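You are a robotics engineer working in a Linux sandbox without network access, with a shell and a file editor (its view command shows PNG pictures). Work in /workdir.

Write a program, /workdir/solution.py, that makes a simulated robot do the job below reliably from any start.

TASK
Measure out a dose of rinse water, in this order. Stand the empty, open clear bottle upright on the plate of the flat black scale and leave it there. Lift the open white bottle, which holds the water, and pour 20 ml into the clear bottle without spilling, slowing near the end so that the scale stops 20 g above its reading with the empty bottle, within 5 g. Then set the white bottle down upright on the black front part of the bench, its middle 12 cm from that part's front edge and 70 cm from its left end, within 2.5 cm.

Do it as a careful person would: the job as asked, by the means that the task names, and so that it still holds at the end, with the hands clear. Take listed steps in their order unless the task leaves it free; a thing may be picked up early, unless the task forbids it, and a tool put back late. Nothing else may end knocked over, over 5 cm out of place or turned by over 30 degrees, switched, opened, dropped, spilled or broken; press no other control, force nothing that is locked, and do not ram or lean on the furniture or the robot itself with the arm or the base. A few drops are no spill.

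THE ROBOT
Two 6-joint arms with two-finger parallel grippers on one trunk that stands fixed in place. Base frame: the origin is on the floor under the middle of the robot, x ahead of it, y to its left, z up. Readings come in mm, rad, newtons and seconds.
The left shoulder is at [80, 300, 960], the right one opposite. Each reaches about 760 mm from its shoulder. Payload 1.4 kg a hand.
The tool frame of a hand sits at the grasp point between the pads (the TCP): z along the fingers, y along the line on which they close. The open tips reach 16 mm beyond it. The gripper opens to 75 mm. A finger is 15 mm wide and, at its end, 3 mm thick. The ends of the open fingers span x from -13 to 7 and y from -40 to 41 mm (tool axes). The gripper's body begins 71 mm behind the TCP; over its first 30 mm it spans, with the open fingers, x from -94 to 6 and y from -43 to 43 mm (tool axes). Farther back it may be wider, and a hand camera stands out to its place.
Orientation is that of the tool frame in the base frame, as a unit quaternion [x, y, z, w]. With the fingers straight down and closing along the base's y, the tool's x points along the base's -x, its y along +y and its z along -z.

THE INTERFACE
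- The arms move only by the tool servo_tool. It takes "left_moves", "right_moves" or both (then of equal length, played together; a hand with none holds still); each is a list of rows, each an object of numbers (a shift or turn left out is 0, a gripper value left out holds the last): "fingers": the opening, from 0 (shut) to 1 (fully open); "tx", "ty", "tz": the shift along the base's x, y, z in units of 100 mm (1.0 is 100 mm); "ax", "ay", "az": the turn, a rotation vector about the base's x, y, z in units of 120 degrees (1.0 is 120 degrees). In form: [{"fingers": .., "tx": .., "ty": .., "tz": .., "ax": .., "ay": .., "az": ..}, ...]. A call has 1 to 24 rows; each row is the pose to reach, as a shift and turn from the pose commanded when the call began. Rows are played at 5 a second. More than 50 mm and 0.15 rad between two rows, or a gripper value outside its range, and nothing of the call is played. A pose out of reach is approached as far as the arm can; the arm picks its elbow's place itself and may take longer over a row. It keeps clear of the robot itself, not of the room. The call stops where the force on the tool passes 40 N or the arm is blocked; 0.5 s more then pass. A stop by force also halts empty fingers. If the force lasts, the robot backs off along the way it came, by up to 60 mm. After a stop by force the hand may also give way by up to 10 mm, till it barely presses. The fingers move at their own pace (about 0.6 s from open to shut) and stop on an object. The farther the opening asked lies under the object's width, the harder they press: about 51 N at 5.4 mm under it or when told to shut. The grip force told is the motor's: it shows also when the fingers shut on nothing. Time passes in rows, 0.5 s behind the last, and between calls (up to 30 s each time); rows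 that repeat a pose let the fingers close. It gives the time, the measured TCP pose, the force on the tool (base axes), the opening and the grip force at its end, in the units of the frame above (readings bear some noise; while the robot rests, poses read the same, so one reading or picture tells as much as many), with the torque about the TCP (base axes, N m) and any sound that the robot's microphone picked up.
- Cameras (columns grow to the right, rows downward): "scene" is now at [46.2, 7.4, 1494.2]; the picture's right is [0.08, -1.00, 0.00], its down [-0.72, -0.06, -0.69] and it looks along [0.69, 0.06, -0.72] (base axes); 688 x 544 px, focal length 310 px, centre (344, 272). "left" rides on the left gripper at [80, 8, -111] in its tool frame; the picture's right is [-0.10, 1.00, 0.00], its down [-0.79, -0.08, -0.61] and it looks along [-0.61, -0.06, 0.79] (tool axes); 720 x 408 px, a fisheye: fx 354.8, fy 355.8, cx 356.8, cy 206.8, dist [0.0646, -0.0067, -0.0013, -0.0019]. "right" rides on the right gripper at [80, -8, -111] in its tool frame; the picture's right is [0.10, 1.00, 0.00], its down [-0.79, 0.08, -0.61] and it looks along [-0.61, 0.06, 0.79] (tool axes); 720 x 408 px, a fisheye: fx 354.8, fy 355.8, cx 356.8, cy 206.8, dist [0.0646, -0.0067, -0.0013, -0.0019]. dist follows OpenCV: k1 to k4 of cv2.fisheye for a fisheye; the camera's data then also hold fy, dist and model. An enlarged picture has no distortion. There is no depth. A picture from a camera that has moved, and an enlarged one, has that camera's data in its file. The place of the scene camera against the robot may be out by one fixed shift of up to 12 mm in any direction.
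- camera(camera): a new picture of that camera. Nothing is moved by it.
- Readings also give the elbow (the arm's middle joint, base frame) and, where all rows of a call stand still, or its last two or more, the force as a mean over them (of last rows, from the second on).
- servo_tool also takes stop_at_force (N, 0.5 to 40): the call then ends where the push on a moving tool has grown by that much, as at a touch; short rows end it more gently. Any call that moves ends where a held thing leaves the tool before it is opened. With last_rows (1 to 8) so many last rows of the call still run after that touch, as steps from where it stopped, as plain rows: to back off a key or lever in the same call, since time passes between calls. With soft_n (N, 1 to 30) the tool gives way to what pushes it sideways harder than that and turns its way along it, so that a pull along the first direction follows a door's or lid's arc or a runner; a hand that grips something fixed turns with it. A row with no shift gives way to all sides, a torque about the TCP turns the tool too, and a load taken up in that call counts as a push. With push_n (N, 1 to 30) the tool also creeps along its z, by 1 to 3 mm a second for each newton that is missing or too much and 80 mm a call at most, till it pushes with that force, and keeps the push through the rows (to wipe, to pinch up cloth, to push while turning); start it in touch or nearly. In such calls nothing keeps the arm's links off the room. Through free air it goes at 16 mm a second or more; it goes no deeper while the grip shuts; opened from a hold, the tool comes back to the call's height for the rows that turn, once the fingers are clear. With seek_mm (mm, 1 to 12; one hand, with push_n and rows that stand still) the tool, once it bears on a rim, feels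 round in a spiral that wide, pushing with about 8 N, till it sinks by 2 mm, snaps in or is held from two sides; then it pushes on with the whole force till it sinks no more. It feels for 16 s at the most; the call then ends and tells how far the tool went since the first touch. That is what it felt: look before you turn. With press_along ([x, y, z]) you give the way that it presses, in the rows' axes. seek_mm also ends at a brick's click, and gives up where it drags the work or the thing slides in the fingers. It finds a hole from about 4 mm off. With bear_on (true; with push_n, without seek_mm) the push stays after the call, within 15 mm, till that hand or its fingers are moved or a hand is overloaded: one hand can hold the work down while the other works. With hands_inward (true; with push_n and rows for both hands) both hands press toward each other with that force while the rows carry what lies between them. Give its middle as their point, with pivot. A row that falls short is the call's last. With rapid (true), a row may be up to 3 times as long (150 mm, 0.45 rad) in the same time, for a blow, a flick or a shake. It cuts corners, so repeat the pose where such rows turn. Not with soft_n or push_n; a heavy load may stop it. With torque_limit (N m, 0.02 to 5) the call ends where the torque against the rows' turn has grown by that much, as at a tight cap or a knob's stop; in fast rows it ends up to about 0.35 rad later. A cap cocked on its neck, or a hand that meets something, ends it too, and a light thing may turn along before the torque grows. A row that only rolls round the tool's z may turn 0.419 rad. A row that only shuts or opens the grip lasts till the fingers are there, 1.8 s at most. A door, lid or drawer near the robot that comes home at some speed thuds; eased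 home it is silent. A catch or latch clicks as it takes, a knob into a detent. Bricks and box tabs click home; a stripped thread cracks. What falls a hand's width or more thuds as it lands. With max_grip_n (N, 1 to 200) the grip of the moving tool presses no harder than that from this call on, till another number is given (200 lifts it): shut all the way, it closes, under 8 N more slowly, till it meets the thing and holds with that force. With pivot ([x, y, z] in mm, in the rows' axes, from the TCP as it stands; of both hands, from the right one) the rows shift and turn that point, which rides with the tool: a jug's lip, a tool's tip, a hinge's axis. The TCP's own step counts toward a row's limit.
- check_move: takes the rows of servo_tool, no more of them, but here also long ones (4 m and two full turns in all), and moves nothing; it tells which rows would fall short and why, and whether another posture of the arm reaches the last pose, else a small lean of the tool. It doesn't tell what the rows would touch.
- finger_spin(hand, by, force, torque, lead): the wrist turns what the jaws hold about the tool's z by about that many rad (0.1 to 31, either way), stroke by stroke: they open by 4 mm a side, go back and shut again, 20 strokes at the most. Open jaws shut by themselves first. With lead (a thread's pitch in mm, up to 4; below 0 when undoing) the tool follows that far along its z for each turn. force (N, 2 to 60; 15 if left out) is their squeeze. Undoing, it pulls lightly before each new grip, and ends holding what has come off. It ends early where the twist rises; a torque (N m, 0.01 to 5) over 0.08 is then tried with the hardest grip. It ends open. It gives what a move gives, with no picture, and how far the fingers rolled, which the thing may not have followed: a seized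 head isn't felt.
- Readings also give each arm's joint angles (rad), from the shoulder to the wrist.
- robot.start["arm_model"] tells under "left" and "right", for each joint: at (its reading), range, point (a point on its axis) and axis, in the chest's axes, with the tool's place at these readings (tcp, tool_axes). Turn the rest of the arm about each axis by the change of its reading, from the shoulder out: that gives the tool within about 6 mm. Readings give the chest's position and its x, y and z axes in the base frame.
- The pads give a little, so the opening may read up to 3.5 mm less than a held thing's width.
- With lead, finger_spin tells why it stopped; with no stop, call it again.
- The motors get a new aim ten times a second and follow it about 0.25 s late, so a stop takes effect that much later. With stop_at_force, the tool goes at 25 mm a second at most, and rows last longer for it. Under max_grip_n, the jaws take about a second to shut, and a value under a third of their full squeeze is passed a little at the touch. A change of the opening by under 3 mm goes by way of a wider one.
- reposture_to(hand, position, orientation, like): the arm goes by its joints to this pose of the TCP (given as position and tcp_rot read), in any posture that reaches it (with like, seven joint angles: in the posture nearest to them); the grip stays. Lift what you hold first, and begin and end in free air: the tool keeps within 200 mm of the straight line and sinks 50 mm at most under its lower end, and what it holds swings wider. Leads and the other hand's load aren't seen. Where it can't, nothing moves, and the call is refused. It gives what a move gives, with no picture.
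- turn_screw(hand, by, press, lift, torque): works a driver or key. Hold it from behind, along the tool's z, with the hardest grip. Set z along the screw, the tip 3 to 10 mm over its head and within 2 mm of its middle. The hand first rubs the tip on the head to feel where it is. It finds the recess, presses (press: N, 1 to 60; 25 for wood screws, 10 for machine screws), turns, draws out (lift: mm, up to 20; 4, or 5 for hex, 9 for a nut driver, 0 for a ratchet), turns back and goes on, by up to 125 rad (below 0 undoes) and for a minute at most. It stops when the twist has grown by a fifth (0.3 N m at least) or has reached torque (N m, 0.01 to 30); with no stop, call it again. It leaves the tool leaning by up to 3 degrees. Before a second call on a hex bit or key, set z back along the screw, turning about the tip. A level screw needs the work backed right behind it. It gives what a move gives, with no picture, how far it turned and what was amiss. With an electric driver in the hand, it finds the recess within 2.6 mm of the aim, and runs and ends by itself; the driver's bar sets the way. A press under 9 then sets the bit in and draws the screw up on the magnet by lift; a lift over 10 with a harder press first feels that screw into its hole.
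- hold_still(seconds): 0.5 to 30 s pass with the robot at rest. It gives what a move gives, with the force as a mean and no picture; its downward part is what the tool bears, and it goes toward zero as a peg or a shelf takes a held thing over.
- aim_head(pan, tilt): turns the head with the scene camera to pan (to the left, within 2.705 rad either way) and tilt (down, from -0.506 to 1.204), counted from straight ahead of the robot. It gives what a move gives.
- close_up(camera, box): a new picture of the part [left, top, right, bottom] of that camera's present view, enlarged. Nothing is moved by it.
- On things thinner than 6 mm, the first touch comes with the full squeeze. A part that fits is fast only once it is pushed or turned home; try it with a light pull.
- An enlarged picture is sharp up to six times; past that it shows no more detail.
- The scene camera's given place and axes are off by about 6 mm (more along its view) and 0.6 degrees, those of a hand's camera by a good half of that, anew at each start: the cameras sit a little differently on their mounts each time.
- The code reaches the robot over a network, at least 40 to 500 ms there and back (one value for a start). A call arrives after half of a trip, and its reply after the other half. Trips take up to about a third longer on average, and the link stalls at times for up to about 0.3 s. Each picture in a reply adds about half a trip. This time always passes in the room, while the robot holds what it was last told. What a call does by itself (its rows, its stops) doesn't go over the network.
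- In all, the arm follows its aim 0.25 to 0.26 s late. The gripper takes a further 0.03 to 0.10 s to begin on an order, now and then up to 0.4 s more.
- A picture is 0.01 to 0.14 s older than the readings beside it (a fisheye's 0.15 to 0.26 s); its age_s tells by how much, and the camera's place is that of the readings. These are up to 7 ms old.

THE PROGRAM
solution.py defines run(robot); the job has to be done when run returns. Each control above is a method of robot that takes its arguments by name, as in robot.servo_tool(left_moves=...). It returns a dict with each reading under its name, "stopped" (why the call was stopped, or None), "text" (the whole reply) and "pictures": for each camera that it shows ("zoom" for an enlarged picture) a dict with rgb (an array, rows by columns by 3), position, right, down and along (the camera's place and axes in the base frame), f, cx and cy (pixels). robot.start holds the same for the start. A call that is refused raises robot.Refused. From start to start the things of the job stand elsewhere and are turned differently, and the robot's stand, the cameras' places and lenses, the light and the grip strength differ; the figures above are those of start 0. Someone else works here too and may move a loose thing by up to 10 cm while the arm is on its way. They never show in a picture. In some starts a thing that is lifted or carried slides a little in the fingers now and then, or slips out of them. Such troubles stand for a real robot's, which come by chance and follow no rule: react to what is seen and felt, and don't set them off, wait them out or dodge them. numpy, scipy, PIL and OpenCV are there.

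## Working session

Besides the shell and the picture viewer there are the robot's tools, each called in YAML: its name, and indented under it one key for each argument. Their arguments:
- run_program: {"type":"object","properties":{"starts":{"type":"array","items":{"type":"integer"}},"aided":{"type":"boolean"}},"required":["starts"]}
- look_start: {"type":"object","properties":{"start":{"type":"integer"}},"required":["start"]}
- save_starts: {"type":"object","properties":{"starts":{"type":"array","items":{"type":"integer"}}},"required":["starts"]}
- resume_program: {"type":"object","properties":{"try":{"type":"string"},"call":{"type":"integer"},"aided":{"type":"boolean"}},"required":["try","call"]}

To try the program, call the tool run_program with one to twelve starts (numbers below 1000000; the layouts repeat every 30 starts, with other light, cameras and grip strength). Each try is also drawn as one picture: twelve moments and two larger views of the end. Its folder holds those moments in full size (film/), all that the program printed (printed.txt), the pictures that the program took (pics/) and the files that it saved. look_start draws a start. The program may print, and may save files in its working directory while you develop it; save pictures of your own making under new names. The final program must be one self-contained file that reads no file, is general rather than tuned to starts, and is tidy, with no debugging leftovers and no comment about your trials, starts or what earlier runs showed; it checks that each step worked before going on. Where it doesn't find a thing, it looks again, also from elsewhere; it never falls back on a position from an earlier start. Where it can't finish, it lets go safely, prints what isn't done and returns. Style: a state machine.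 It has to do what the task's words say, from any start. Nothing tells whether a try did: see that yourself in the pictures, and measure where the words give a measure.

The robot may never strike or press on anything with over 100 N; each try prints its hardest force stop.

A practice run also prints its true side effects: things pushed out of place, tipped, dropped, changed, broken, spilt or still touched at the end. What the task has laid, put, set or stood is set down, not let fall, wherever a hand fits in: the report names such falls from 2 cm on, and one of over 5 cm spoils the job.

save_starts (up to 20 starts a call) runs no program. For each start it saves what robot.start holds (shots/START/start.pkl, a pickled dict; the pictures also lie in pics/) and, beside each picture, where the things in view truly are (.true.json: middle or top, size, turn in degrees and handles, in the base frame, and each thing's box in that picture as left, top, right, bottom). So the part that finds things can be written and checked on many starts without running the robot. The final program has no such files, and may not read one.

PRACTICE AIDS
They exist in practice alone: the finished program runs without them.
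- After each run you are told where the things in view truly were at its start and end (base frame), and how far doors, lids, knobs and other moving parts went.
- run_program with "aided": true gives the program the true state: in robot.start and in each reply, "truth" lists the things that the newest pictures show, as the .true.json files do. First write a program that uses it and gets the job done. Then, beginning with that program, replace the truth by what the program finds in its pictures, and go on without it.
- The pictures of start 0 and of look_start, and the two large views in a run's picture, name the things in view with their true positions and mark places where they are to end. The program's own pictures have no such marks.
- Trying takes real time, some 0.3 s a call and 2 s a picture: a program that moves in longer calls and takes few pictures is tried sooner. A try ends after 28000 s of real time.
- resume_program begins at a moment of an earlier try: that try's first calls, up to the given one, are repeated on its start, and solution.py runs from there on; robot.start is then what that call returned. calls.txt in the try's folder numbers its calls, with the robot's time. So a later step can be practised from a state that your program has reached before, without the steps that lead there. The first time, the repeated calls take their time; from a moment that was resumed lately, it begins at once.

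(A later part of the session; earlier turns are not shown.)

View /workdir/runs/023_start131/film.png

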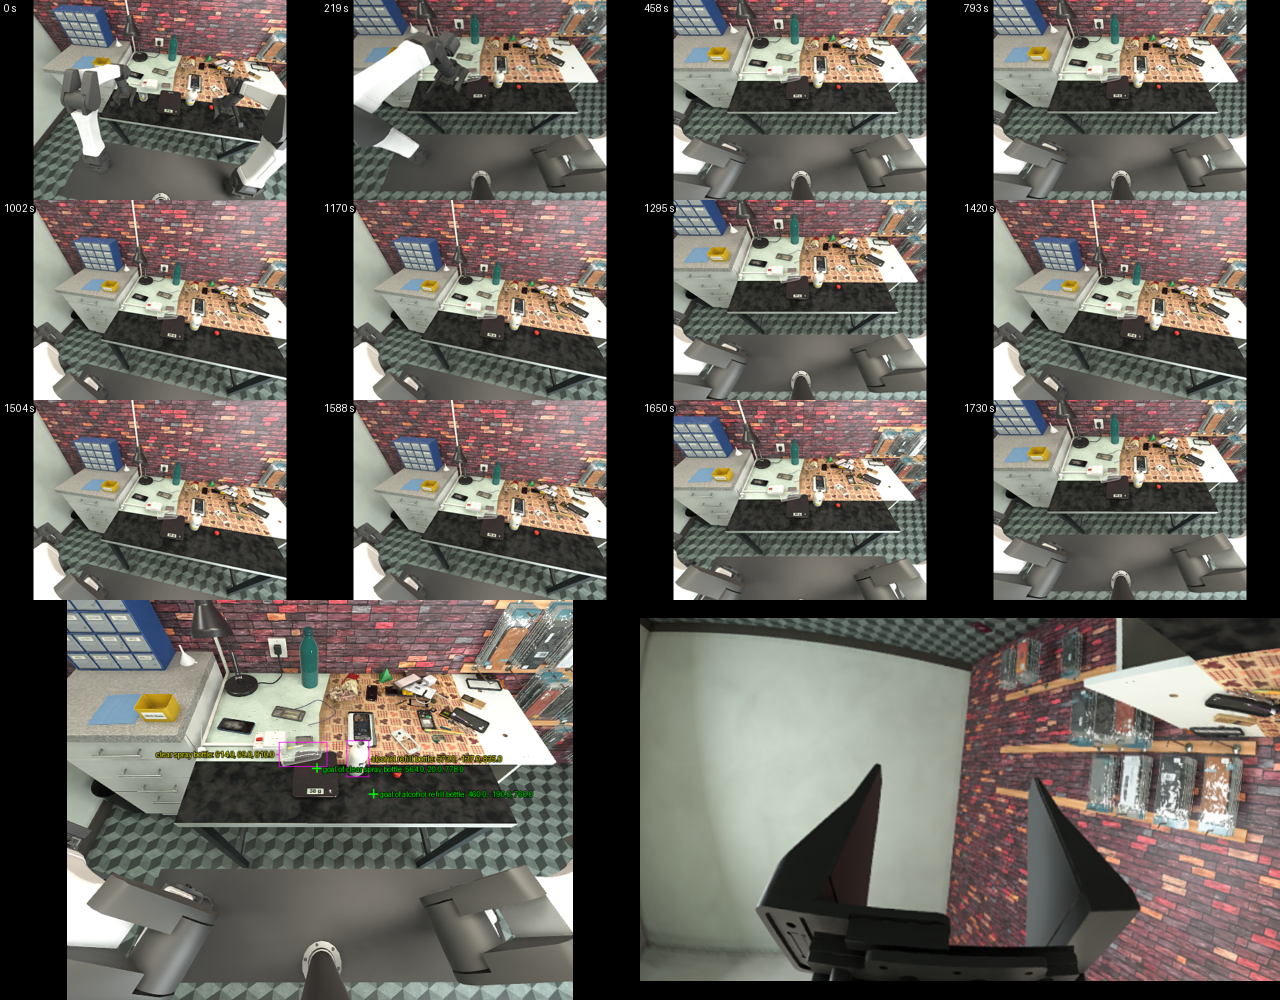

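```bash
cd /workdir && sed -n 80,200p src/a_base.py; cat src/b1_scale.py src/b2_fit.py
```

```text
        self.focal = np.array([data["f"], data.get("fy", data["f"])], float)
        self.centre = np.array([data["cx"], data["cy"]], float) - 0.5
        self.fisheye = data["dist"] if data.get("model") == "fisheye" else None
        self.seen = np.ones((self.height, self.width), np.float32)

    def project(self, points):
        local = (np.asarray(points, float) - self.origin) @ self.axes.T
        if self.fisheye is None:
            return self.centre + self.focal * local[..., :2] / np.maximum(local[..., 2:], 1.0)
        off = np.maximum(np.linalg.norm(local[..., :2], axis=-1, keepdims=True), 1e-9)
        angle = np.arctan2(off, local[..., 2:])
        bent = angle * (1 + sum(k * angle ** (2 * i + 2) for i, k in enumerate(self.fisheye)))
        return self.centre + self.focal * local[..., :2] / off * bent

    def on_level(self, pixels, z):
        """Where the rays through pixels meet the level plane at height z."""
        flat = (np.asarray(pixels, float) - self.centre) / self.focal
        rays = np.concatenate([flat, np.ones_like(flat[..., :1])], axis=-1) @ self.axes
        return self.origin + rays * (z - self.origin[2]) / rays[..., 2:]

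    def contains(self, pixels, margin=0):
        return np.all((pixels >= margin) & (pixels <= np.array([self.width, self.height]) - 1 - margin), axis=-1)

    def hide(self, corners, margin):
        """Leave what lies within a polygon, and so many mm round it, out of all fitting."""
        border = np.linspace(corners, np.roll(corners, -1, axis=0), 6, axis=1).reshape(-1, 3)
        polygon = np.clip(self.project(border), -8000, 8000).astype(np.int32)
        cv2.fillPoly(self.seen, [polygon], 0)
        cv2.polylines(self.seen, [polygon], True, 0, max(1, int(2 * margin * self.pixels_per_mm(border))))

    def pixels_per_mm(self, points):
        return self.focal[0] / np.linalg.norm(points - self.origin, axis=-1).mean()

    def grey(self):
        return cv2.cvtColor(self.rgb, cv2.COLOR_RGB2GRAY).astype(np.float32)


def sample(image, pixels):
    """The image's values at an array of (column, row) places."""
    flat = np.asarray(pixels, np.float32).reshape(-1, 2)
    count = len(flat)
    flat = np.concatenate([flat, np.zeros((-count % 1024, 2), np.float32)]).reshape(-1, 1024, 2)
    values = cv2.remap(image, flat, None, cv2.INTER_LINEAR, borderMode=cv2.BORDER_REPLICATE)
    return values.reshape(-1, *image.shape[2:])[:count].reshape(*np.shape(pixels)[:-1], *image.shape[2:])


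# ---------------------------------------------------------------- the scale

def top_view(picture, image, middle, half, step, z, yaw=0.0):
    """The level z seen from above, far side up, and the place of each of its pixels."""
    ahead, aside = np.mgrid[half[0]:-half[0]:-step, half[1]:-half[1]:-step]
    places = [*middle[:2], z] + ahead[..., None] * heading(yaw) + aside[..., None] * heading(yaw + 90)
    return sample(image, picture.project(places)), places


def find_displays(picture, middle, half, step):
    """The middles and turns of bright oblongs on a darker ground that may be the scale's display, the likeliest first."""
    grey = picture.grey()
    view, places = top_view(picture, grey, middle, half, step, PLATE_Z)
    view[~picture.contains(picture.project(places))] = 0
    window, speck = (np.ones((int(size / step) | 1,) * 2, np.uint8) for size in (40, 3))
    bright, dark = cv2.dilate(cv2.erode(view, speck), window), cv2.erode(view, window)
    contours = []
    for level in (0.5, 0.75):
        lit = ((view > dark + level * (bright - dark)) & (bright > dark + 50)).astype(np.uint8)
        contours += cv2.findContours(cv2.morphologyEx(lit, cv2.MORPH_OPEN, speck), cv2.RETR_LIST, cv2.CHAIN_APPROX_NONE)[0]
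    found = []
    for contour in contours:
        rim = places[contour[:, 0, 1], contour[:, 0, 0], :2].astype(np.float32)
        centre, size, angle = cv2.minAreaRect(rim)
        misfit = np.abs(np.sort(size) + step - DISPLAY_SIZE).max()
        filled = cv2.contourArea(cv2.convexHull(rim)) > 0.8 * size[0] * size[1]
        if misfit < 7 and filled:
            yaw = (angle + (90 if size[0] < size[1] else 180)) % 180 - 90
            patch = top_view(picture, grey, centre, (20, 42), 1.0, PLATE_Z, yaw)[0]
            frame = np.concatenate([patch[0], patch[-1], patch[:, 0], patch[:, -1]])
            if np.percentile(frame, 75) < 0.7 * np.median(patch[10:-10, 14:-14]):
                found.append((misfit, yaw, *centre))
    return [(np.array([x, y, PLATE_Z]), yaw) for _, yaw, x, y in sorted(found)]


def oval(y, wide, high):
    a = np.linspace(0, 2 * np.pi, 25)
    square = (np.abs(np.cos(a)) ** 2.4 + np.abs(np.sin(a)) ** 2.4) ** (1 / 2.4)
    return np.column_stack([wide * np.cos(a) / square, y + high * np.sin(a) / square])


SIX = [(3.4, -4.7), (2.3, -6.1), (0.3, -6.5), (-2.4, -5.2), (-3.6, -2), (-3.6, 2), (-2.6, 5.3), (0.2, 6.5),
       (2.9, 5.3), (3.8, 2.5), (2.9, -0.2), (0.4, -1.2), (-3.3, 0.6)]
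FIGURES = [  # the strokes of 0 to 9, in mm from a figure's middle
    [oval(0, 3.8, 6.5)],
    [[(-3.2, -3.6), (0.8, -6.3), (0.8, 6.3)], [(-3.2, 6.4), (4.2, 6.4)]],
    [[(-3.6, -3.9), (-2.6, -5.6), (0, -6.4), (2.7, -5.6), (3.6, -3.2), (2.6, -0.8), (-2.4, 3.6), (-3.9, 6.3), (4, 6.3)]],
    [[(-3.6, -4.1), (-2.5, -5.7), (0, -6.4), (2.6, -5.6), (3.5, -3.4), (2.5, -1.2), (-0.6, -0.3), (2.8, 0.6),
      (3.9, 3), (2.8, 5.5), (0, 6.4), (-2.8, 5.6), (-3.9, 3.8)]],
    [[(2.3, 6.4), (2.3, -6.3), (1.4, -6.3), (-4.5, 3.2), (4.6, 3.2)]],
    [[(3.4, -6.3), (-2.9, -6.3), (-3.3, -0.4), (0.3, -1.6), (3, -0.4), (4, 2.4), (3, 5.3), (0, 6.4), (-2.6, 5.7),
      (-3.8, 4.1)]],
    [SIX],
    [[(-3.9, -6.3), (3.9, -6.3), (0.4, -0.3), (-1.2, 6.4)]],
    [oval(-3.4, 3.5, 3.1), oval(3.1, 3.9, 3.4)],
    [-np.array(SIX)],
]


def read_display(picture, centre, yaw):
    """The grams that the display shows, or None where they cannot be made out."""
    step, pitch = 0.25, 12.1
    view = top_view(picture, picture.grey(), centre, np.array(DISPLAY_SIZE) / 2, step, PLATE_Z, yaw)[0]
    paper = float(np.percentile(view, 80))
    view = cv2.GaussianBlur(cv2.copyMakeBorder(view[3:, 3:-3], 11, 0, 23, 3, cv2.BORDER_CONSTANT, value=paper), None, 1.5)
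    likeness = []
    for strokes in FIGURES:
        figure = np.full((67, 47), 255, np.uint8)
        lines = [np.round((np.array(s) / step + (23, 33)) * 16).astype(np.int32) for s in strokes]
        cv2.polylines(figure, lines, False, 0, 10, cv2.LINE_AA, 4)
        figure = cv2.GaussianBlur(figure.astype(np.float32), None, 2.0)
        likeness.append(cv2.matchTemplate(view, figure, cv2.TM_CCOEFF_NORMED)[8:23].max(axis=0))
    likeness = np.array(likeness)
    for count in (3, 2, 1):
        middles = DISPLAY_SIZE[1] / 2 - 3.7 - pitch * count / 2 + pitch * np.arange(count)
        cells = np.array([likeness[:, max(0, c - 5):c + 6].max(axis=1) for c in (middles / step - 3).astype(int)])
        if cells.max(axis=1).min() > 0.7:
            return int("".join(map(str, cells.argmax(axis=1))))
    return None


# ---------------------------------------------------------------- fitting outlines
#
# An outline is an array of marks. Each mark is a point on an edge and the direction across
# that edge toward its brighter side. A freedom is a way in which the outline may lie off its
# expected place: a shift and a turn about the camera, each as large as is usual.

def edge_image(picture, blur):
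    """The sharp part of the brightness slope, measured against the slopes nearby; nought where nothing is seen."""
    seen = picture.seen
    smooth = cv2.GaussianBlur(picture.rgb[..., 1] * seen, None, blur) / (cv2.GaussianBlur(seen, None, blur) + 1e-4)
    slope = np.dstack([cv2.Sobel(smooth, -1, 1, 0), cv2.Sobel(smooth, -1, 0, 1)]) * (seen * blur / 8)[..., None]
    power, broad = (slope ** 2).sum(axis=2), cv2.GaussianBlur(slope, None, 2.5 * blur + 2)
    sharp = np.clip(1 - (slope * broad).sum(axis=2) / (power + 1e-3), 0, 1)
    edges = slope * (1.3 * sharp * seen / np.sqrt(cv2.GaussianBlur(power, None, 1.5 * blur) + 4.0))[..., None]
    return np.pad(edges[1:-1, 1:-1], ((1, 1), (1, 1), (0, 0)))


def fit_outline(picture, outline, freedoms, coarse, fine, reversed_worth=-1.0):
    """The turn and shift that lay an outline best on the picture's edges, and how well (about 0 to 1).

    outline(eye) gives the marks as seen from eye. Many guesses are bred side by side while the
    picture's blur goes down from coarse to fine, both in mm at the outline. reversed_worth is how
    much an edge counts whose darker side is the one that should be brighter."""
    random = np.random.default_rng(0)
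    freedoms, eye = np.array(freedoms), picture.origin
    size = len(freedoms)

    def motions(guesses):
        twists = guesses @ freedoms
        rotations = turn(twists[:, 3:])
        return rotations, eye + np.einsum("nij,nj->ni", rotations, twists[:, :3] - eye)

    def pixels(guesses, points):
        rotations, shifts = motions(guesses)
        return picture.project(points @ rotations.transpose(0, 2, 1) + shifts[:, None])

    def agreement(guesses):
        slopes = np.einsum("nmk,mk->nm", sample(edges, pixels(guesses, points)), across)
        return np.maximum(np.where(slopes < 0, -reversed_worth * slopes, slopes), -0.3)

    def best_of(broods):
        flat = broods.reshape(-1, size)
        merits = (agreement(flat).mean(axis=1) - 0.008 * (flat ** 2).sum(axis=1)).reshape(broods.shape[:2])
        return broods[np.arange(len(broods)), merits.argmax(axis=1)][np.argsort(-merits.max(axis=1))]

    guesses = np.zeros((1, size))
    for stage, blur in enumerate(np.geomspace(coarse, fine, 5)):
        (rotation,), (shift,) = motions(guesses[:1])
        marks = outline(rotation.T @ (eye - shift))[::3 if stage == 0 else 1]
        points, at = marks[:, 0], pixels(guesses[:1], marks[:, 0])[0]
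        across = unit(pixels(guesses[:1], points + 0.1 * marks[:, 1])[0] - at)
        blur = max(0.8, blur * picture.pixels_per_mm(points @ rotation.T + shift))
        edges = edge_image(picture, blur)
        effect = ((pixels(guesses[0] + 0.01 * np.eye(size), points) - at) * across).sum(axis=2) / (0.01 * blur)
        stride = np.linalg.cholesky(np.linalg.inv(effect @ effect.T / len(points) + np.eye(size))).T
        if stage == 0:
            guesses = best_of(random.uniform(-2.2, 2.2, (60, int(np.clip(2 / np.linalg.det(stride), 10, 400)), size)))
        alike = np.linalg.norm((guesses[:, None] - guesses) @ np.linalg.inv(stride), axis=2) < 1.0
        guesses = guesses[~np.triu(alike, 1).any(axis=0)][:(60, 24, 10, 4, 2)[stage]]
        for scatter in (0.8, 0.5, 0.3) if stage < 4 else np.geomspace(0.6, 0.05, 8):
            steps = random.normal(0, scatter, (len(guesses), size * (4 + 3 * stage), size)) @ stride
            steps[:, 0] = 0
            guesses = best_of(guesses[:, None] + steps)
    (rotation,), (shift,) = motions(guesses[:1])
    at = pixels(guesses[:1], points)[0]
    in_view = (picture.contains(at) * sample(picture.seen, at)).sum()
    return rotation, shift, float(agreement(guesses[:1]).sum() / max(in_view, 0.3 * len(points)))


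def slide(shift):
    return np.concatenate([shift, np.zeros(3)])


def swing(picture, axis, degrees, pivot):
    rotation = axis * np.radians(degrees)
    return np.concatenate([np.cross(rotation, picture.origin - pivot), rotation])


def line_marks(start, end, brighter, count):
    points = np.linspace(start, end, 2 * count + 1)[1::2]
    return np.stack([points, np.broadcast_to(brighter, points.shape)], axis=1)


def around(radius, height, angle):
    return np.column_stack(np.broadcast_arrays(radius * np.cos(angle), radius * np.sin(angle), height))


class Shape:
    """A round thing: its profile as (radius, height) and its bright rings as (inner, outer, height).

    A fit whose quality passes `sure` is beyond what other things reach by chance. `reversed_worth` is
    for views from the side, where a shaded thing may be darker than what lies behind it."""

    def __init__(self, profile, rings, sure, spacing=3.0, reversed_worth=-1.0):
        self.profile, self.rings = np.array(profile, float), rings
        self.sure, self.spacing, self.reversed_worth = sure, spacing, reversed_worth
        self.height, self.radius = self.profile[-1, 1], self.profile[:, 0].max()

    def outline(self, foot, up, eye):
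        """The marks of the thing's edges, seen from eye."""
        level = (eye - foot) @ up
        toward = eye - foot - level * up
        distance = np.linalg.norm(toward)

        def spread(low, high, length):
            return np.linspace(low, high, 2 * int(round(length / self.spacing)) + 1)[1::2]

        def grazing(radius, height, lean):
            return np.arccos(np.clip((radius + np.tan(lean) * (height - level)) / distance, -1, 1))

        def arc(radius, height, angle, brighter):
            points = around(radius, height, angle)
            across = unit(np.cross(points - (distance, 0, level), around(1, 0, angle + np.pi / 2)))
            return np.stack([points, across * np.sign((across * brighter).sum(axis=1, keepdims=True))], axis=1)

        steps = np.diff(self.profile, axis=0)
        leans = [-1.57, *np.arctan2(-steps[:, 0], steps[:, 1]), 1.57]
        marks = []
        for corner, step, lean in zip(self.profile, steps, leans[1:]):
            radius, height = spread(corner, corner + step, np.linalg.norm(step)).T
            angle = grazing(radius, height, lean)
            side = np.stack([around(radius, height, angle), -around(np.cos(lean), np.sin(lean), angle)], axis=1)
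            marks.append(side[np.abs(np.cos(angle)) < 0.95])
        for (radius, height), below, above in zip(self.profile, leans, leans[1:]):
            first, last = grazing(radius, height, below), grazing(radius, height, max(above, below))
            angle, lean = spread(first, last, radius * abs(last - first)), (below + above) / 2
            marks.append(arc(radius, height, angle, -around(np.cos(lean), np.sin(lean), angle)))
        for inner, outer, height in self.rings:
            for radius, sign in ((inner, 1), (outer, -1)):
                angle = spread(0, np.pi, 0.6 * np.pi * radius)
                marks.append(arc(radius, height, angle, around(sign, 0, angle)))
        marks = np.concatenate(marks)
        marks = np.concatenate([marks, marks * [1, -1, 1]]) @ [toward / distance, np.cross(up, toward / distance), up]
        marks[:, 0] += foot
        return marks

    def fit(self, picture, foot, up, freedoms, *options):
        """The foot and the axis that fit the picture best, and how well."""
        rotation, shift, quality = fit_outline(picture, lambda eye: self.outline(foot, up, eye), freedoms, *options)
        return rotation @ foot + shift, rotation @ up, quality
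```

```bash
cd /workdir && cat src/b3_see.py; grep -n -i -E "open\(|pickle|truth|imwrite|imread|np\.save|np\.load|trial|debug|TODO|start [0-9]" solution.py; python -m pyflakes solution.py 2>&1 | head; awk 'length>125' solution.py | wc -l
```

```text
# ---------------------------------------------------------------- seeing the things

CLEAR_BOTTLE = Shape([(30.2, 0.4), (33.2, 4.7), (33.2, 138.8), (31.5, 147.6), (25.5, 155.4), (12.3, 162.3), (12.3, 179.8)],
                     [(19.4, 24, 2.5), (29.1, 32.7, 4.8)], sure=0.53)
WHITE_BOTTLE = Shape([(31.5, 0), (34.3, 3), (34.3, 104), (28.1, 121.6), (12.5, 133.8), (12.5, 150)],
                     [], sure=0.66, reversed_worth=0.3)
WHITE_MOUTH = Shape([(0, 0)], [(11.2, 12.4, 0)], sure=0.6, spacing=0.7)

# An open finger's outline as the hand's camera sees it, and the gripper's body, in tool axes.
FINGER = np.array([(-36, 37.5, -28.8), (-7.6, 37.5, 13), (6, 37.5, 16), (6, 41, 16), (6, 45, -6), (6, 62, -48),
                   (6, 62, -59)])
GRIPPER_BODY = np.array([(6, -62, -59), (6, 62, -59), (6, 62, -110), (6, -62, -110)])


def across_floor(picture, foot, near_far, sideways):
    """The freedoms of a round thing on a level: toward the camera, and round it."""
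    reach = (foot - picture.origin) * [1, 1, 0]
    return [slide(near_far * unit(reach)), swing(picture, UP, np.degrees(sideways / np.linalg.norm(reach)), picture.origin)]


def leaning(picture, degrees, pivot):
    return [swing(picture, axis, degrees, pivot) for axis in np.eye(3)[:2]]


def find_goal(picture):
    """The goal on the black front part of the bench, measured from its front edge and left end, or None."""
    middle, left, ahead = np.array([400.0, 0.0, BENCH_Z]), heading(90), heading(0)
    corner, other = middle + BENCH_LENGTH / 2 * left, middle - BENCH_LENGTH / 2 * left
    far_corner, far_other = corner + BLACK_DEPTHS[0] * ahead, other + BLACK_DEPTHS[1] * ahead
    marks = np.concatenate([line_marks(corner, other, -ahead, 90),
                            line_marks(corner, far_corner, left, 45),
                            line_marks(other, far_other, -left, 45),
                            line_marks(far_corner, far_corner - 400 * left, ahead, 30),
                            line_marks(far_other, far_other + 500 * left, ahead, 30)])
    freedoms = [slide(70 * ahead), slide(90 * left), slide(8 * UP), swing(picture, UP, 3, middle),
                *leaning(picture, 1.0, picture.origin)]
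    rotation, shift, quality = fit_outline(picture, lambda eye: marks, freedoms, 12, 2)
    goal = rotation @ (corner + GOAL_FROM_FRONT * ahead - GOAL_FROM_LEFT * left) + shift
    return picture.on_level(picture.project(goal), BENCH_Z) if quality > 0.7 else None


def find_fingers(picture, place, axes):
    """How far the open fingers appear off their place in a picture of their camera; nought where they do not show."""
    marks = []
    for side in (1, -1):
        corners = place + FINGER * [1, side, 1] @ axes.T
        for start, end in zip(corners, corners[1:]):
            outward = side * unit(np.cross(end - start, start - picture.origin))
            marks.append(line_marks(start, end, outward, int(np.linalg.norm(end - start) / 2.2)))
    _, shift, quality = fit_outline(picture, lambda eye: np.concatenate(marks), [slide(4 * a) for a in axes.T], 2, 0.3)
    return shift if quality > 0.45 else np.zeros(3)


def hide_gripper(picture, place, axes):
    finger = np.vstack([FINGER, (-52, 37.5, -52)])
    for part in (finger, finger * [1, -1, 1], GRIPPER_BODY):
        picture.hide(place + part @ axes.T, 1.0)
python3.13: No module named pyflakes
0
```

run_program:
  starts: [183,184,185,186,188,189]

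```text
start 183: the program ran to its end; ended at 298 s after 249 calls; force stops 0; side effects: none; picture: runs/033_start183/film.png
truly, at the start (base frame, mm): clear spray bottle middle [576.0, 191.0, 850.0], turned 113.0 degrees; parcel scale pan top [584.0, -30.0, 778.0], turned -90.0 degrees; alcohol refill bottle middle [618.0, -198.0, 835.0], turned 158.0 degrees; repair bench top [790.0, -140.0, 760.0], turned -90.0 degrees; red refill cap middle [550.0, -350.0, 768.0], turned -90.0 degrees; parcel scale tare button middle [480.0, -85.0, 779.0], slid to -0.0 (shut 0.0, open 2.0); spray button middle [626.0, 428.0, 776.0], slid to -0.0 (shut 0.0, open 5.0); white spray head middle [727.0, 459.0, 776.0], turned -73.0 degrees; red socket switch middle [700.0, 203.0, 798.0], turned to -12.0 degrees (shut -12.0, open 12.0); parcel scale middle [566.0, -30.0, 769.0], turned -90.0 degrees; white phone frame middle [727.0, -419.0, 764.0], turned -63.0 degrees; large phone battery middle [782.0, -229.0, 783.0], turned -93.0 degrees; white tablet middle [789.0, -224.0, 773.0], turned -95.0 degrees; opened smartphone middle [793.0, -231.0, 782.0], turned -93.0 degrees; black tablet middle [802.0, -234.0, 764.0], turned -93.0 degrees; repaired blue phone middle [815.0, 330.0, 764.0], turned -12.0 degrees
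truly, at the end (base frame, mm): clear spray bottle middle [589.0, -33.0, 868.0], turned 93.0 degrees; parcel scale pan top [584.0, -30.0, 778.0], turned -90.0 degrees; alcohol refill bottle middle [461.0, -236.0, 835.0], turned 159.0 degrees; repair bench top [790.0, -140.0, 760.0], turned -90.0 degrees
truly, parts that move: parcel scale tare button slides from 0 (shut) to 2 (open) mm: -0 at the start, -0 to -0 on the way, -0 at the end; spray button slides from 0 (shut) to 5 (open) mm: -0 at the start, -0 to -0 on the way, -0 at the end; red socket switch turns from -12 (shut) to 12 (open) degrees: -12 at the start, -12 to -12 on the way, -12 at the end
FETCH_WHITE: the right arm was stopped: stopped in row 6 (right hand): the held thing left the tool; the commanded pose is now the measured one
Poured 19 g; the white bottle stands 2 mm from its goal.

start 184: the program ran to its end; ended at 246 s after 181 calls; force stops 0; side effects: none; picture: runs/033_start184/film.png
truly, at the start (base frame, mm): clear spray bottle middle [614.0, 329.0, 850.0], turned 164.0 degrees; parcel scale pan top [626.0, 70.0, 778.0], turned -90.0 degrees; alcohol refill bottle middle [632.0, -134.0, 835.0], turned 86.0 degrees; repair bench top [840.0, -40.0, 760.0], turned -90.0 degrees; red refill cap middle [600.0, -250.0, 768.0], turned -90.0 degrees; parcel scale tare button middle [522.0, 15.0, 779.0], slid to -0.0 (shut 0.0, open 2.0); parcel scale middle [608.0, 70.0, 769.0], turned -90.0 degrees; red socket switch middle [750.0, 303.0, 798.0], turned to -12.0 degrees (shut -12.0, open 12.0); spray button middle [676.0, 528.0, 776.0], slid to -0.0 (shut 0.0, open 5.0); white phone frame middle [777.0, -319.0, 764.0], turned -63.0 degrees; steel screw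 tray middle [783.0, 120.0, 766.0], turned -86.0 degrees
truly, at the end (base frame, mm): clear spray bottle middle [597.0, 42.0, 868.0], turned 126.0 degrees; parcel scale pan top [626.0, 70.0, 778.0], turned -90.0 degrees; alcohol refill bottle middle [511.0, -134.0, 835.0], turned 89.0 degrees; repair bench top [840.0, -40.0, 760.0], turned -90.0 degrees
truly, parts that move: parcel scale tare button slides from 0 (shut) to 2 (open) mm: -0 at the start, -0 to -0 on the way, -0 at the end; red socket switch turns from -12 (shut) to 12 (open) degrees: -12 at the start, -12 to -12 on the way, -12 at the end; spray button slides from 0 (shut) to 5 (open) mm: -0 at the start, -0 to -0 on the way, -0 at the end
Poured 18 g; the white bottle stands 3 mm from its goal.

start 185: the program ran to its end; ended at 250 s after 189 calls; force stops 0; side effects: none; picture: runs/033_start185/film.png
truly, at the start (base frame, mm): clear spray bottle middle [523.0, 141.0, 850.0], turned -11.0 degrees; parcel scale pan top [568.0, -2.0, 778.0], turned -90.0 degrees; alcohol refill bottle middle [581.0, -180.0, 835.0], turned 149.0 degrees; repair bench top [840.0, -140.0, 760.0], turned -90.0 degrees; red refill cap middle [600.0, -350.0, 768.0], turned -90.0 degrees; parcel scale tare button middle [464.0, -57.0, 779.0], slid to -0.0 (shut 0.0, open 2.0); spray button middle [676.0, 428.0, 776.0], slid to -0.0 (shut 0.0, open 5.0); parcel scale middle [550.0, -2.0, 769.0], turned -90.0 degrees; white spray head middle [777.0, 459.0, 776.0], turned -73.0 degrees; red socket switch middle [750.0, 203.0, 798.0], turned to -12.0 degrees (shut -12.0, open 12.0); white phone frame middle [777.0, -419.0, 764.0], turned -63.0 degrees; steel screw tray middle [725.0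, 48.0, 766.0], turned -86.0 degrees
truly, at the end (base frame, mm): clear spray bottle middle [570.0, -7.0, 868.0], turned -28.0 degrees; parcel scale pan top [568.0, -2.0, 778.0], turned -90.0 degrees; alcohol refill bottle middle [515.0, -234.0, 835.0], turned 146.0 degrees; repair bench top [840.0, -140.0, 760.0], turned -90.0 degrees
truly, parts that move: parcel scale tare button slides from 0 (shut) to 2 (open) mm: -0 at the start, -0 to -0 on the way, -0 at the end; spray button slides from 0 (shut) to 5 (open) mm: -0 at the start, -0 to -0 on the way, -0 at the end; red socket switch turns from -12 (shut) to 12 (open) degrees: -12 at the start, -12 to -12 on the way, -12 at the end
Poured 18 g; the white bottle stands 4 mm from its goal.

start 186: the program ran to its end; ended at 227 s after 179 calls; force stops 0; side effects: none; picture: runs/033_start186/film.png
truly, at the start (base frame, mm): clear spray bottle middle [483.0, 173.0, 850.0], turned 159.0 degrees; parcel scale pan top [518.0, 3.0, 778.0], turned -90.0 degrees; alcohol refill bottle middle [519.0, -199.0, 835.0], turned -32.0 degrees; repair bench top [790.0, -140.0, 760.0], turned -90.0 degrees; red refill cap middle [550.0, -350.0, 768.0], turned -90.0 degrees; parcel scale tare button middle [414.0, -52.0, 779.0], slid to -0.0 (shut 0.0, open 2.0); spray button middle [626.0, 428.0, 776.0], slid to -0.0 (shut 0.0, open 5.0); white spray head middle [727.0, 459.0, 776.0], turned -73.0 degrees; red socket switch middle [700.0, 203.0, 798.0], turned to -12.0 degrees (shut -12.0, open 12.0); parcel scale middle [500.0, 3.0, 769.0], turned -90.0 degrees; white phone frame middle [727.0, -419.0, 764.0], turned -63.0 degrees; steel screw tray middle [675.0, 53.0, 766.0], turned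 -86.0 degrees; large phone battery middle [782.0, -229.0, 783.0], turned -93.0 degrees; white tablet middle [789.0, -224.0, 773.0], turned -95.0 degrees; opened smartphone middle [793.0, -231.0, 782.0], turned -93.0 degrees; black tablet middle [802.0, -234.0, 764.0], turned -93.0 degrees
truly, at the end (base frame, mm): clear spray bottle middle [521.0, -1.0, 868.0], turned 142.0 degrees; parcel scale pan top [518.0, 3.0, 778.0], turned -90.0 degrees; alcohol refill bottle middle [464.0, -235.0, 835.0], turned -36.0 degrees; repair bench top [790.0, -140.0, 760.0], turned -90.0 degrees
truly, parts that move: parcel scale tare button slides from 0 (shut) to 2 (open) mm: -0 at the start, -0 to -0 on the way, -0 at the end; spray button slides from 0 (shut) to 5 (open) mm: -0 at the start, -0 to -0 on the way, -0 at the end; red socket switch turns from -12 (shut) to 12 (open) degrees: -12 at the start, -12 to -12 on the way, -12 at the end
Poured 18 g; the white bottle stands 4 mm from its goal.

start 188: the program ran to its end; ended at 275 s after 191 calls; force stops 0; side effects: none; picture: runs/033_start188/film.png
truly, at the start (base frame, mm): clear spray bottle middle [642.0, 315.0, 850.0], turned -47.0 degrees; parcel scale pan top [669.0, 70.0, 778.0], turned -90.0 degrees; alcohol refill bottle middle [696.0, -93.0, 835.0], turned 92.0 degrees; repair bench top [890.0, -40.0, 760.0], turned -90.0 degrees; red refill cap middle [650.0, -250.0, 768.0], turned -90.0 degrees; parcel scale tare button middle [565.0, 15.0, 779.0], slid to -0.0 (shut 0.0, open 2.0); parcel scale middle [651.0, 70.0, 769.0], turned -90.0 degrees; red socket switch middle [800.0, 303.0, 798.0], turned to -12.0 degrees (shut -12.0, open 12.0)
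truly, at the end (base frame, mm): clear spray bottle middle [649.0, 48.0, 868.0], turned -85.0 degrees; parcel scale pan top [669.0, 70.0, 778.0], turned -90.0 degrees; alcohol refill bottle middle [564.0, -138.0, 835.0], turned 91.0 degrees; repair bench top [890.0, -40.0, 760.0], turned -90.0 degrees
truly, parts that move: parcel scale tare button slides from 0 (shut) to 2 (open) mm: -0 at the start, -0 to -0 on the way, -0 at the end; red socket switch turns from -12 (shut) to 12 (open) degrees: -12 at the start, -12 to -12 on the way, -12 at the end; spray button slides from 0 (shut) to 5 (open) mm: -0 at the start, -0 to -0 on the way, -0 at the end
Poured 19 g; the white bottle stands 4 mm from its goal.

start 189: the program ran to its end; ended at 229 s after 196 calls; force stops 0; side effects: none; picture: runs/033_start189/film.png
truly, at the start (base frame, mm): clear spray bottle middle [584.0, 225.0, 850.0], turned 30.0 degrees; parcel scale pan top [618.0, 49.0, 778.0], turned -90.0 degrees; alcohol refill bottle middle [619.0, -120.0, 835.0], turned -118.0 degrees; repair bench top [890.0, -90.0, 760.0], turned -90.0 degrees; red refill cap middle [650.0, -300.0, 768.0], turned -90.0 degrees; parcel scale tare button middle [514.0, -6.0, 779.0], slid to -0.0 (shut 0.0, open 2.0); parcel scale middle [600.0, 49.0, 769.0], turned -90.0 degrees; spray button middle [726.0, 478.0, 776.0], slid to -0.0 (shut 0.0, open 5.0); red socket switch middle [800.0, 253.0, 798.0], turned to -12.0 degrees (shut -12.0, open 12.0); white spray head middle [827.0, 509.0, 776.0], turned -73.0 degrees; steel screw tray middle [775.0, 99.0, 766.0], turned -86.0 degrees
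truly, at the end (base frame, mm): clear spray bottle middle [588.0, 33.0, 868.0], turned 3.0 degrees; parcel scale pan top [618.0, 49.0, 778.0], turned -90.0 degrees; alcohol refill bottle middle [561.0, -184.0, 835.0], turned -121.0 degrees; repair bench top [890.0, -90.0, 760.0], turned -90.0 degrees
truly, parts that move: parcel scale tare button slides from 0 (shut) to 2 (open) mm: -0 at the start, -0 to -0 on the way, -0 at the end; spray button slides from 0 (shut) to 5 (open) mm: -0 at the start, -0 to -0 on the way, -0 at the end; red socket switch turns from -12 (shut) to 12 (open) degrees: -12 at the start, -12 to -12 on the way, -12 at the end
Poured 18 g; the white bottle stands 1 mm from its goal.
```

```bash
cd /workdir && cmp solution.py dev/solution_031.py && echo same && python dev/q54.py $(cd runs; ls -d 033_*) && cp v/a.png v/p033.png && python dev/q40.py $(cd runs; ls -d 033_*) && cp v/a.png v/d033.png
python - <<'E'
import numpy as np
d={160:(790,-40,463,-139),161:(790,-90,466,-189),162:(840,-40,512,-135),163:(840,-90,516,-192),164:(890,-90,562,-187),165:(840,-90,511,-189),166:(790,-90,463,-189),167:(840,-90,511,-187),168:(840,-40,512,-138),169:(890,-90,561,-184),170:(840,-90,517,-189),171:(840,-90,513,-192),
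172:(890,-90,564,-189),173:(840,-90,512,-188),174:(790,-40,466,-140),175:(890,-40,562,-133),176:(840,-90,512,-190),177:(890,-140,565,-239),178:(840,-90,510,-187),179:(890,-40,559,-138),180:(890,-40,562,-137),181:(790,-90,466,-188),182:(840,-40,512,-138),187:(840,-40,513,-133),
183:(790,-140,461,-236),184:(840,-40,511,-134),185:(840,-140,515,-234),186:(790,-140,464,-235),188:(890,-40,564,-138),189:(890,-90,561,-184)}
print(len(d), max(np.hypot(x-(bx-330),y-(by-100)) for bx,by,x,y in d.values()))
E
```

```text
same
033_start183 38 57
033_start184 38 56
033_start185 38 56
033_start186 38 56
033_start188 38 57
033_start189 38 56
30 7.810249675906654
```

View /workdir/v/p033.png

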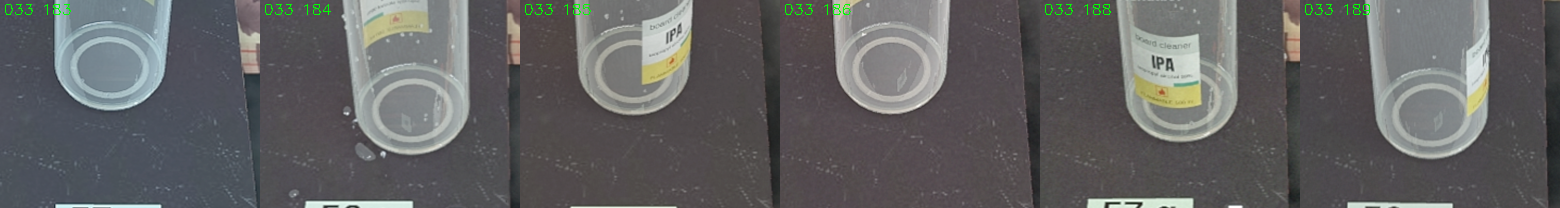

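View /workdir/v/d033.png

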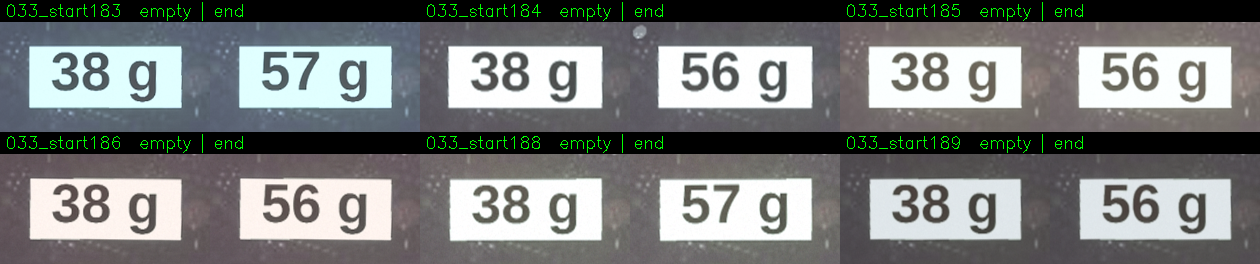

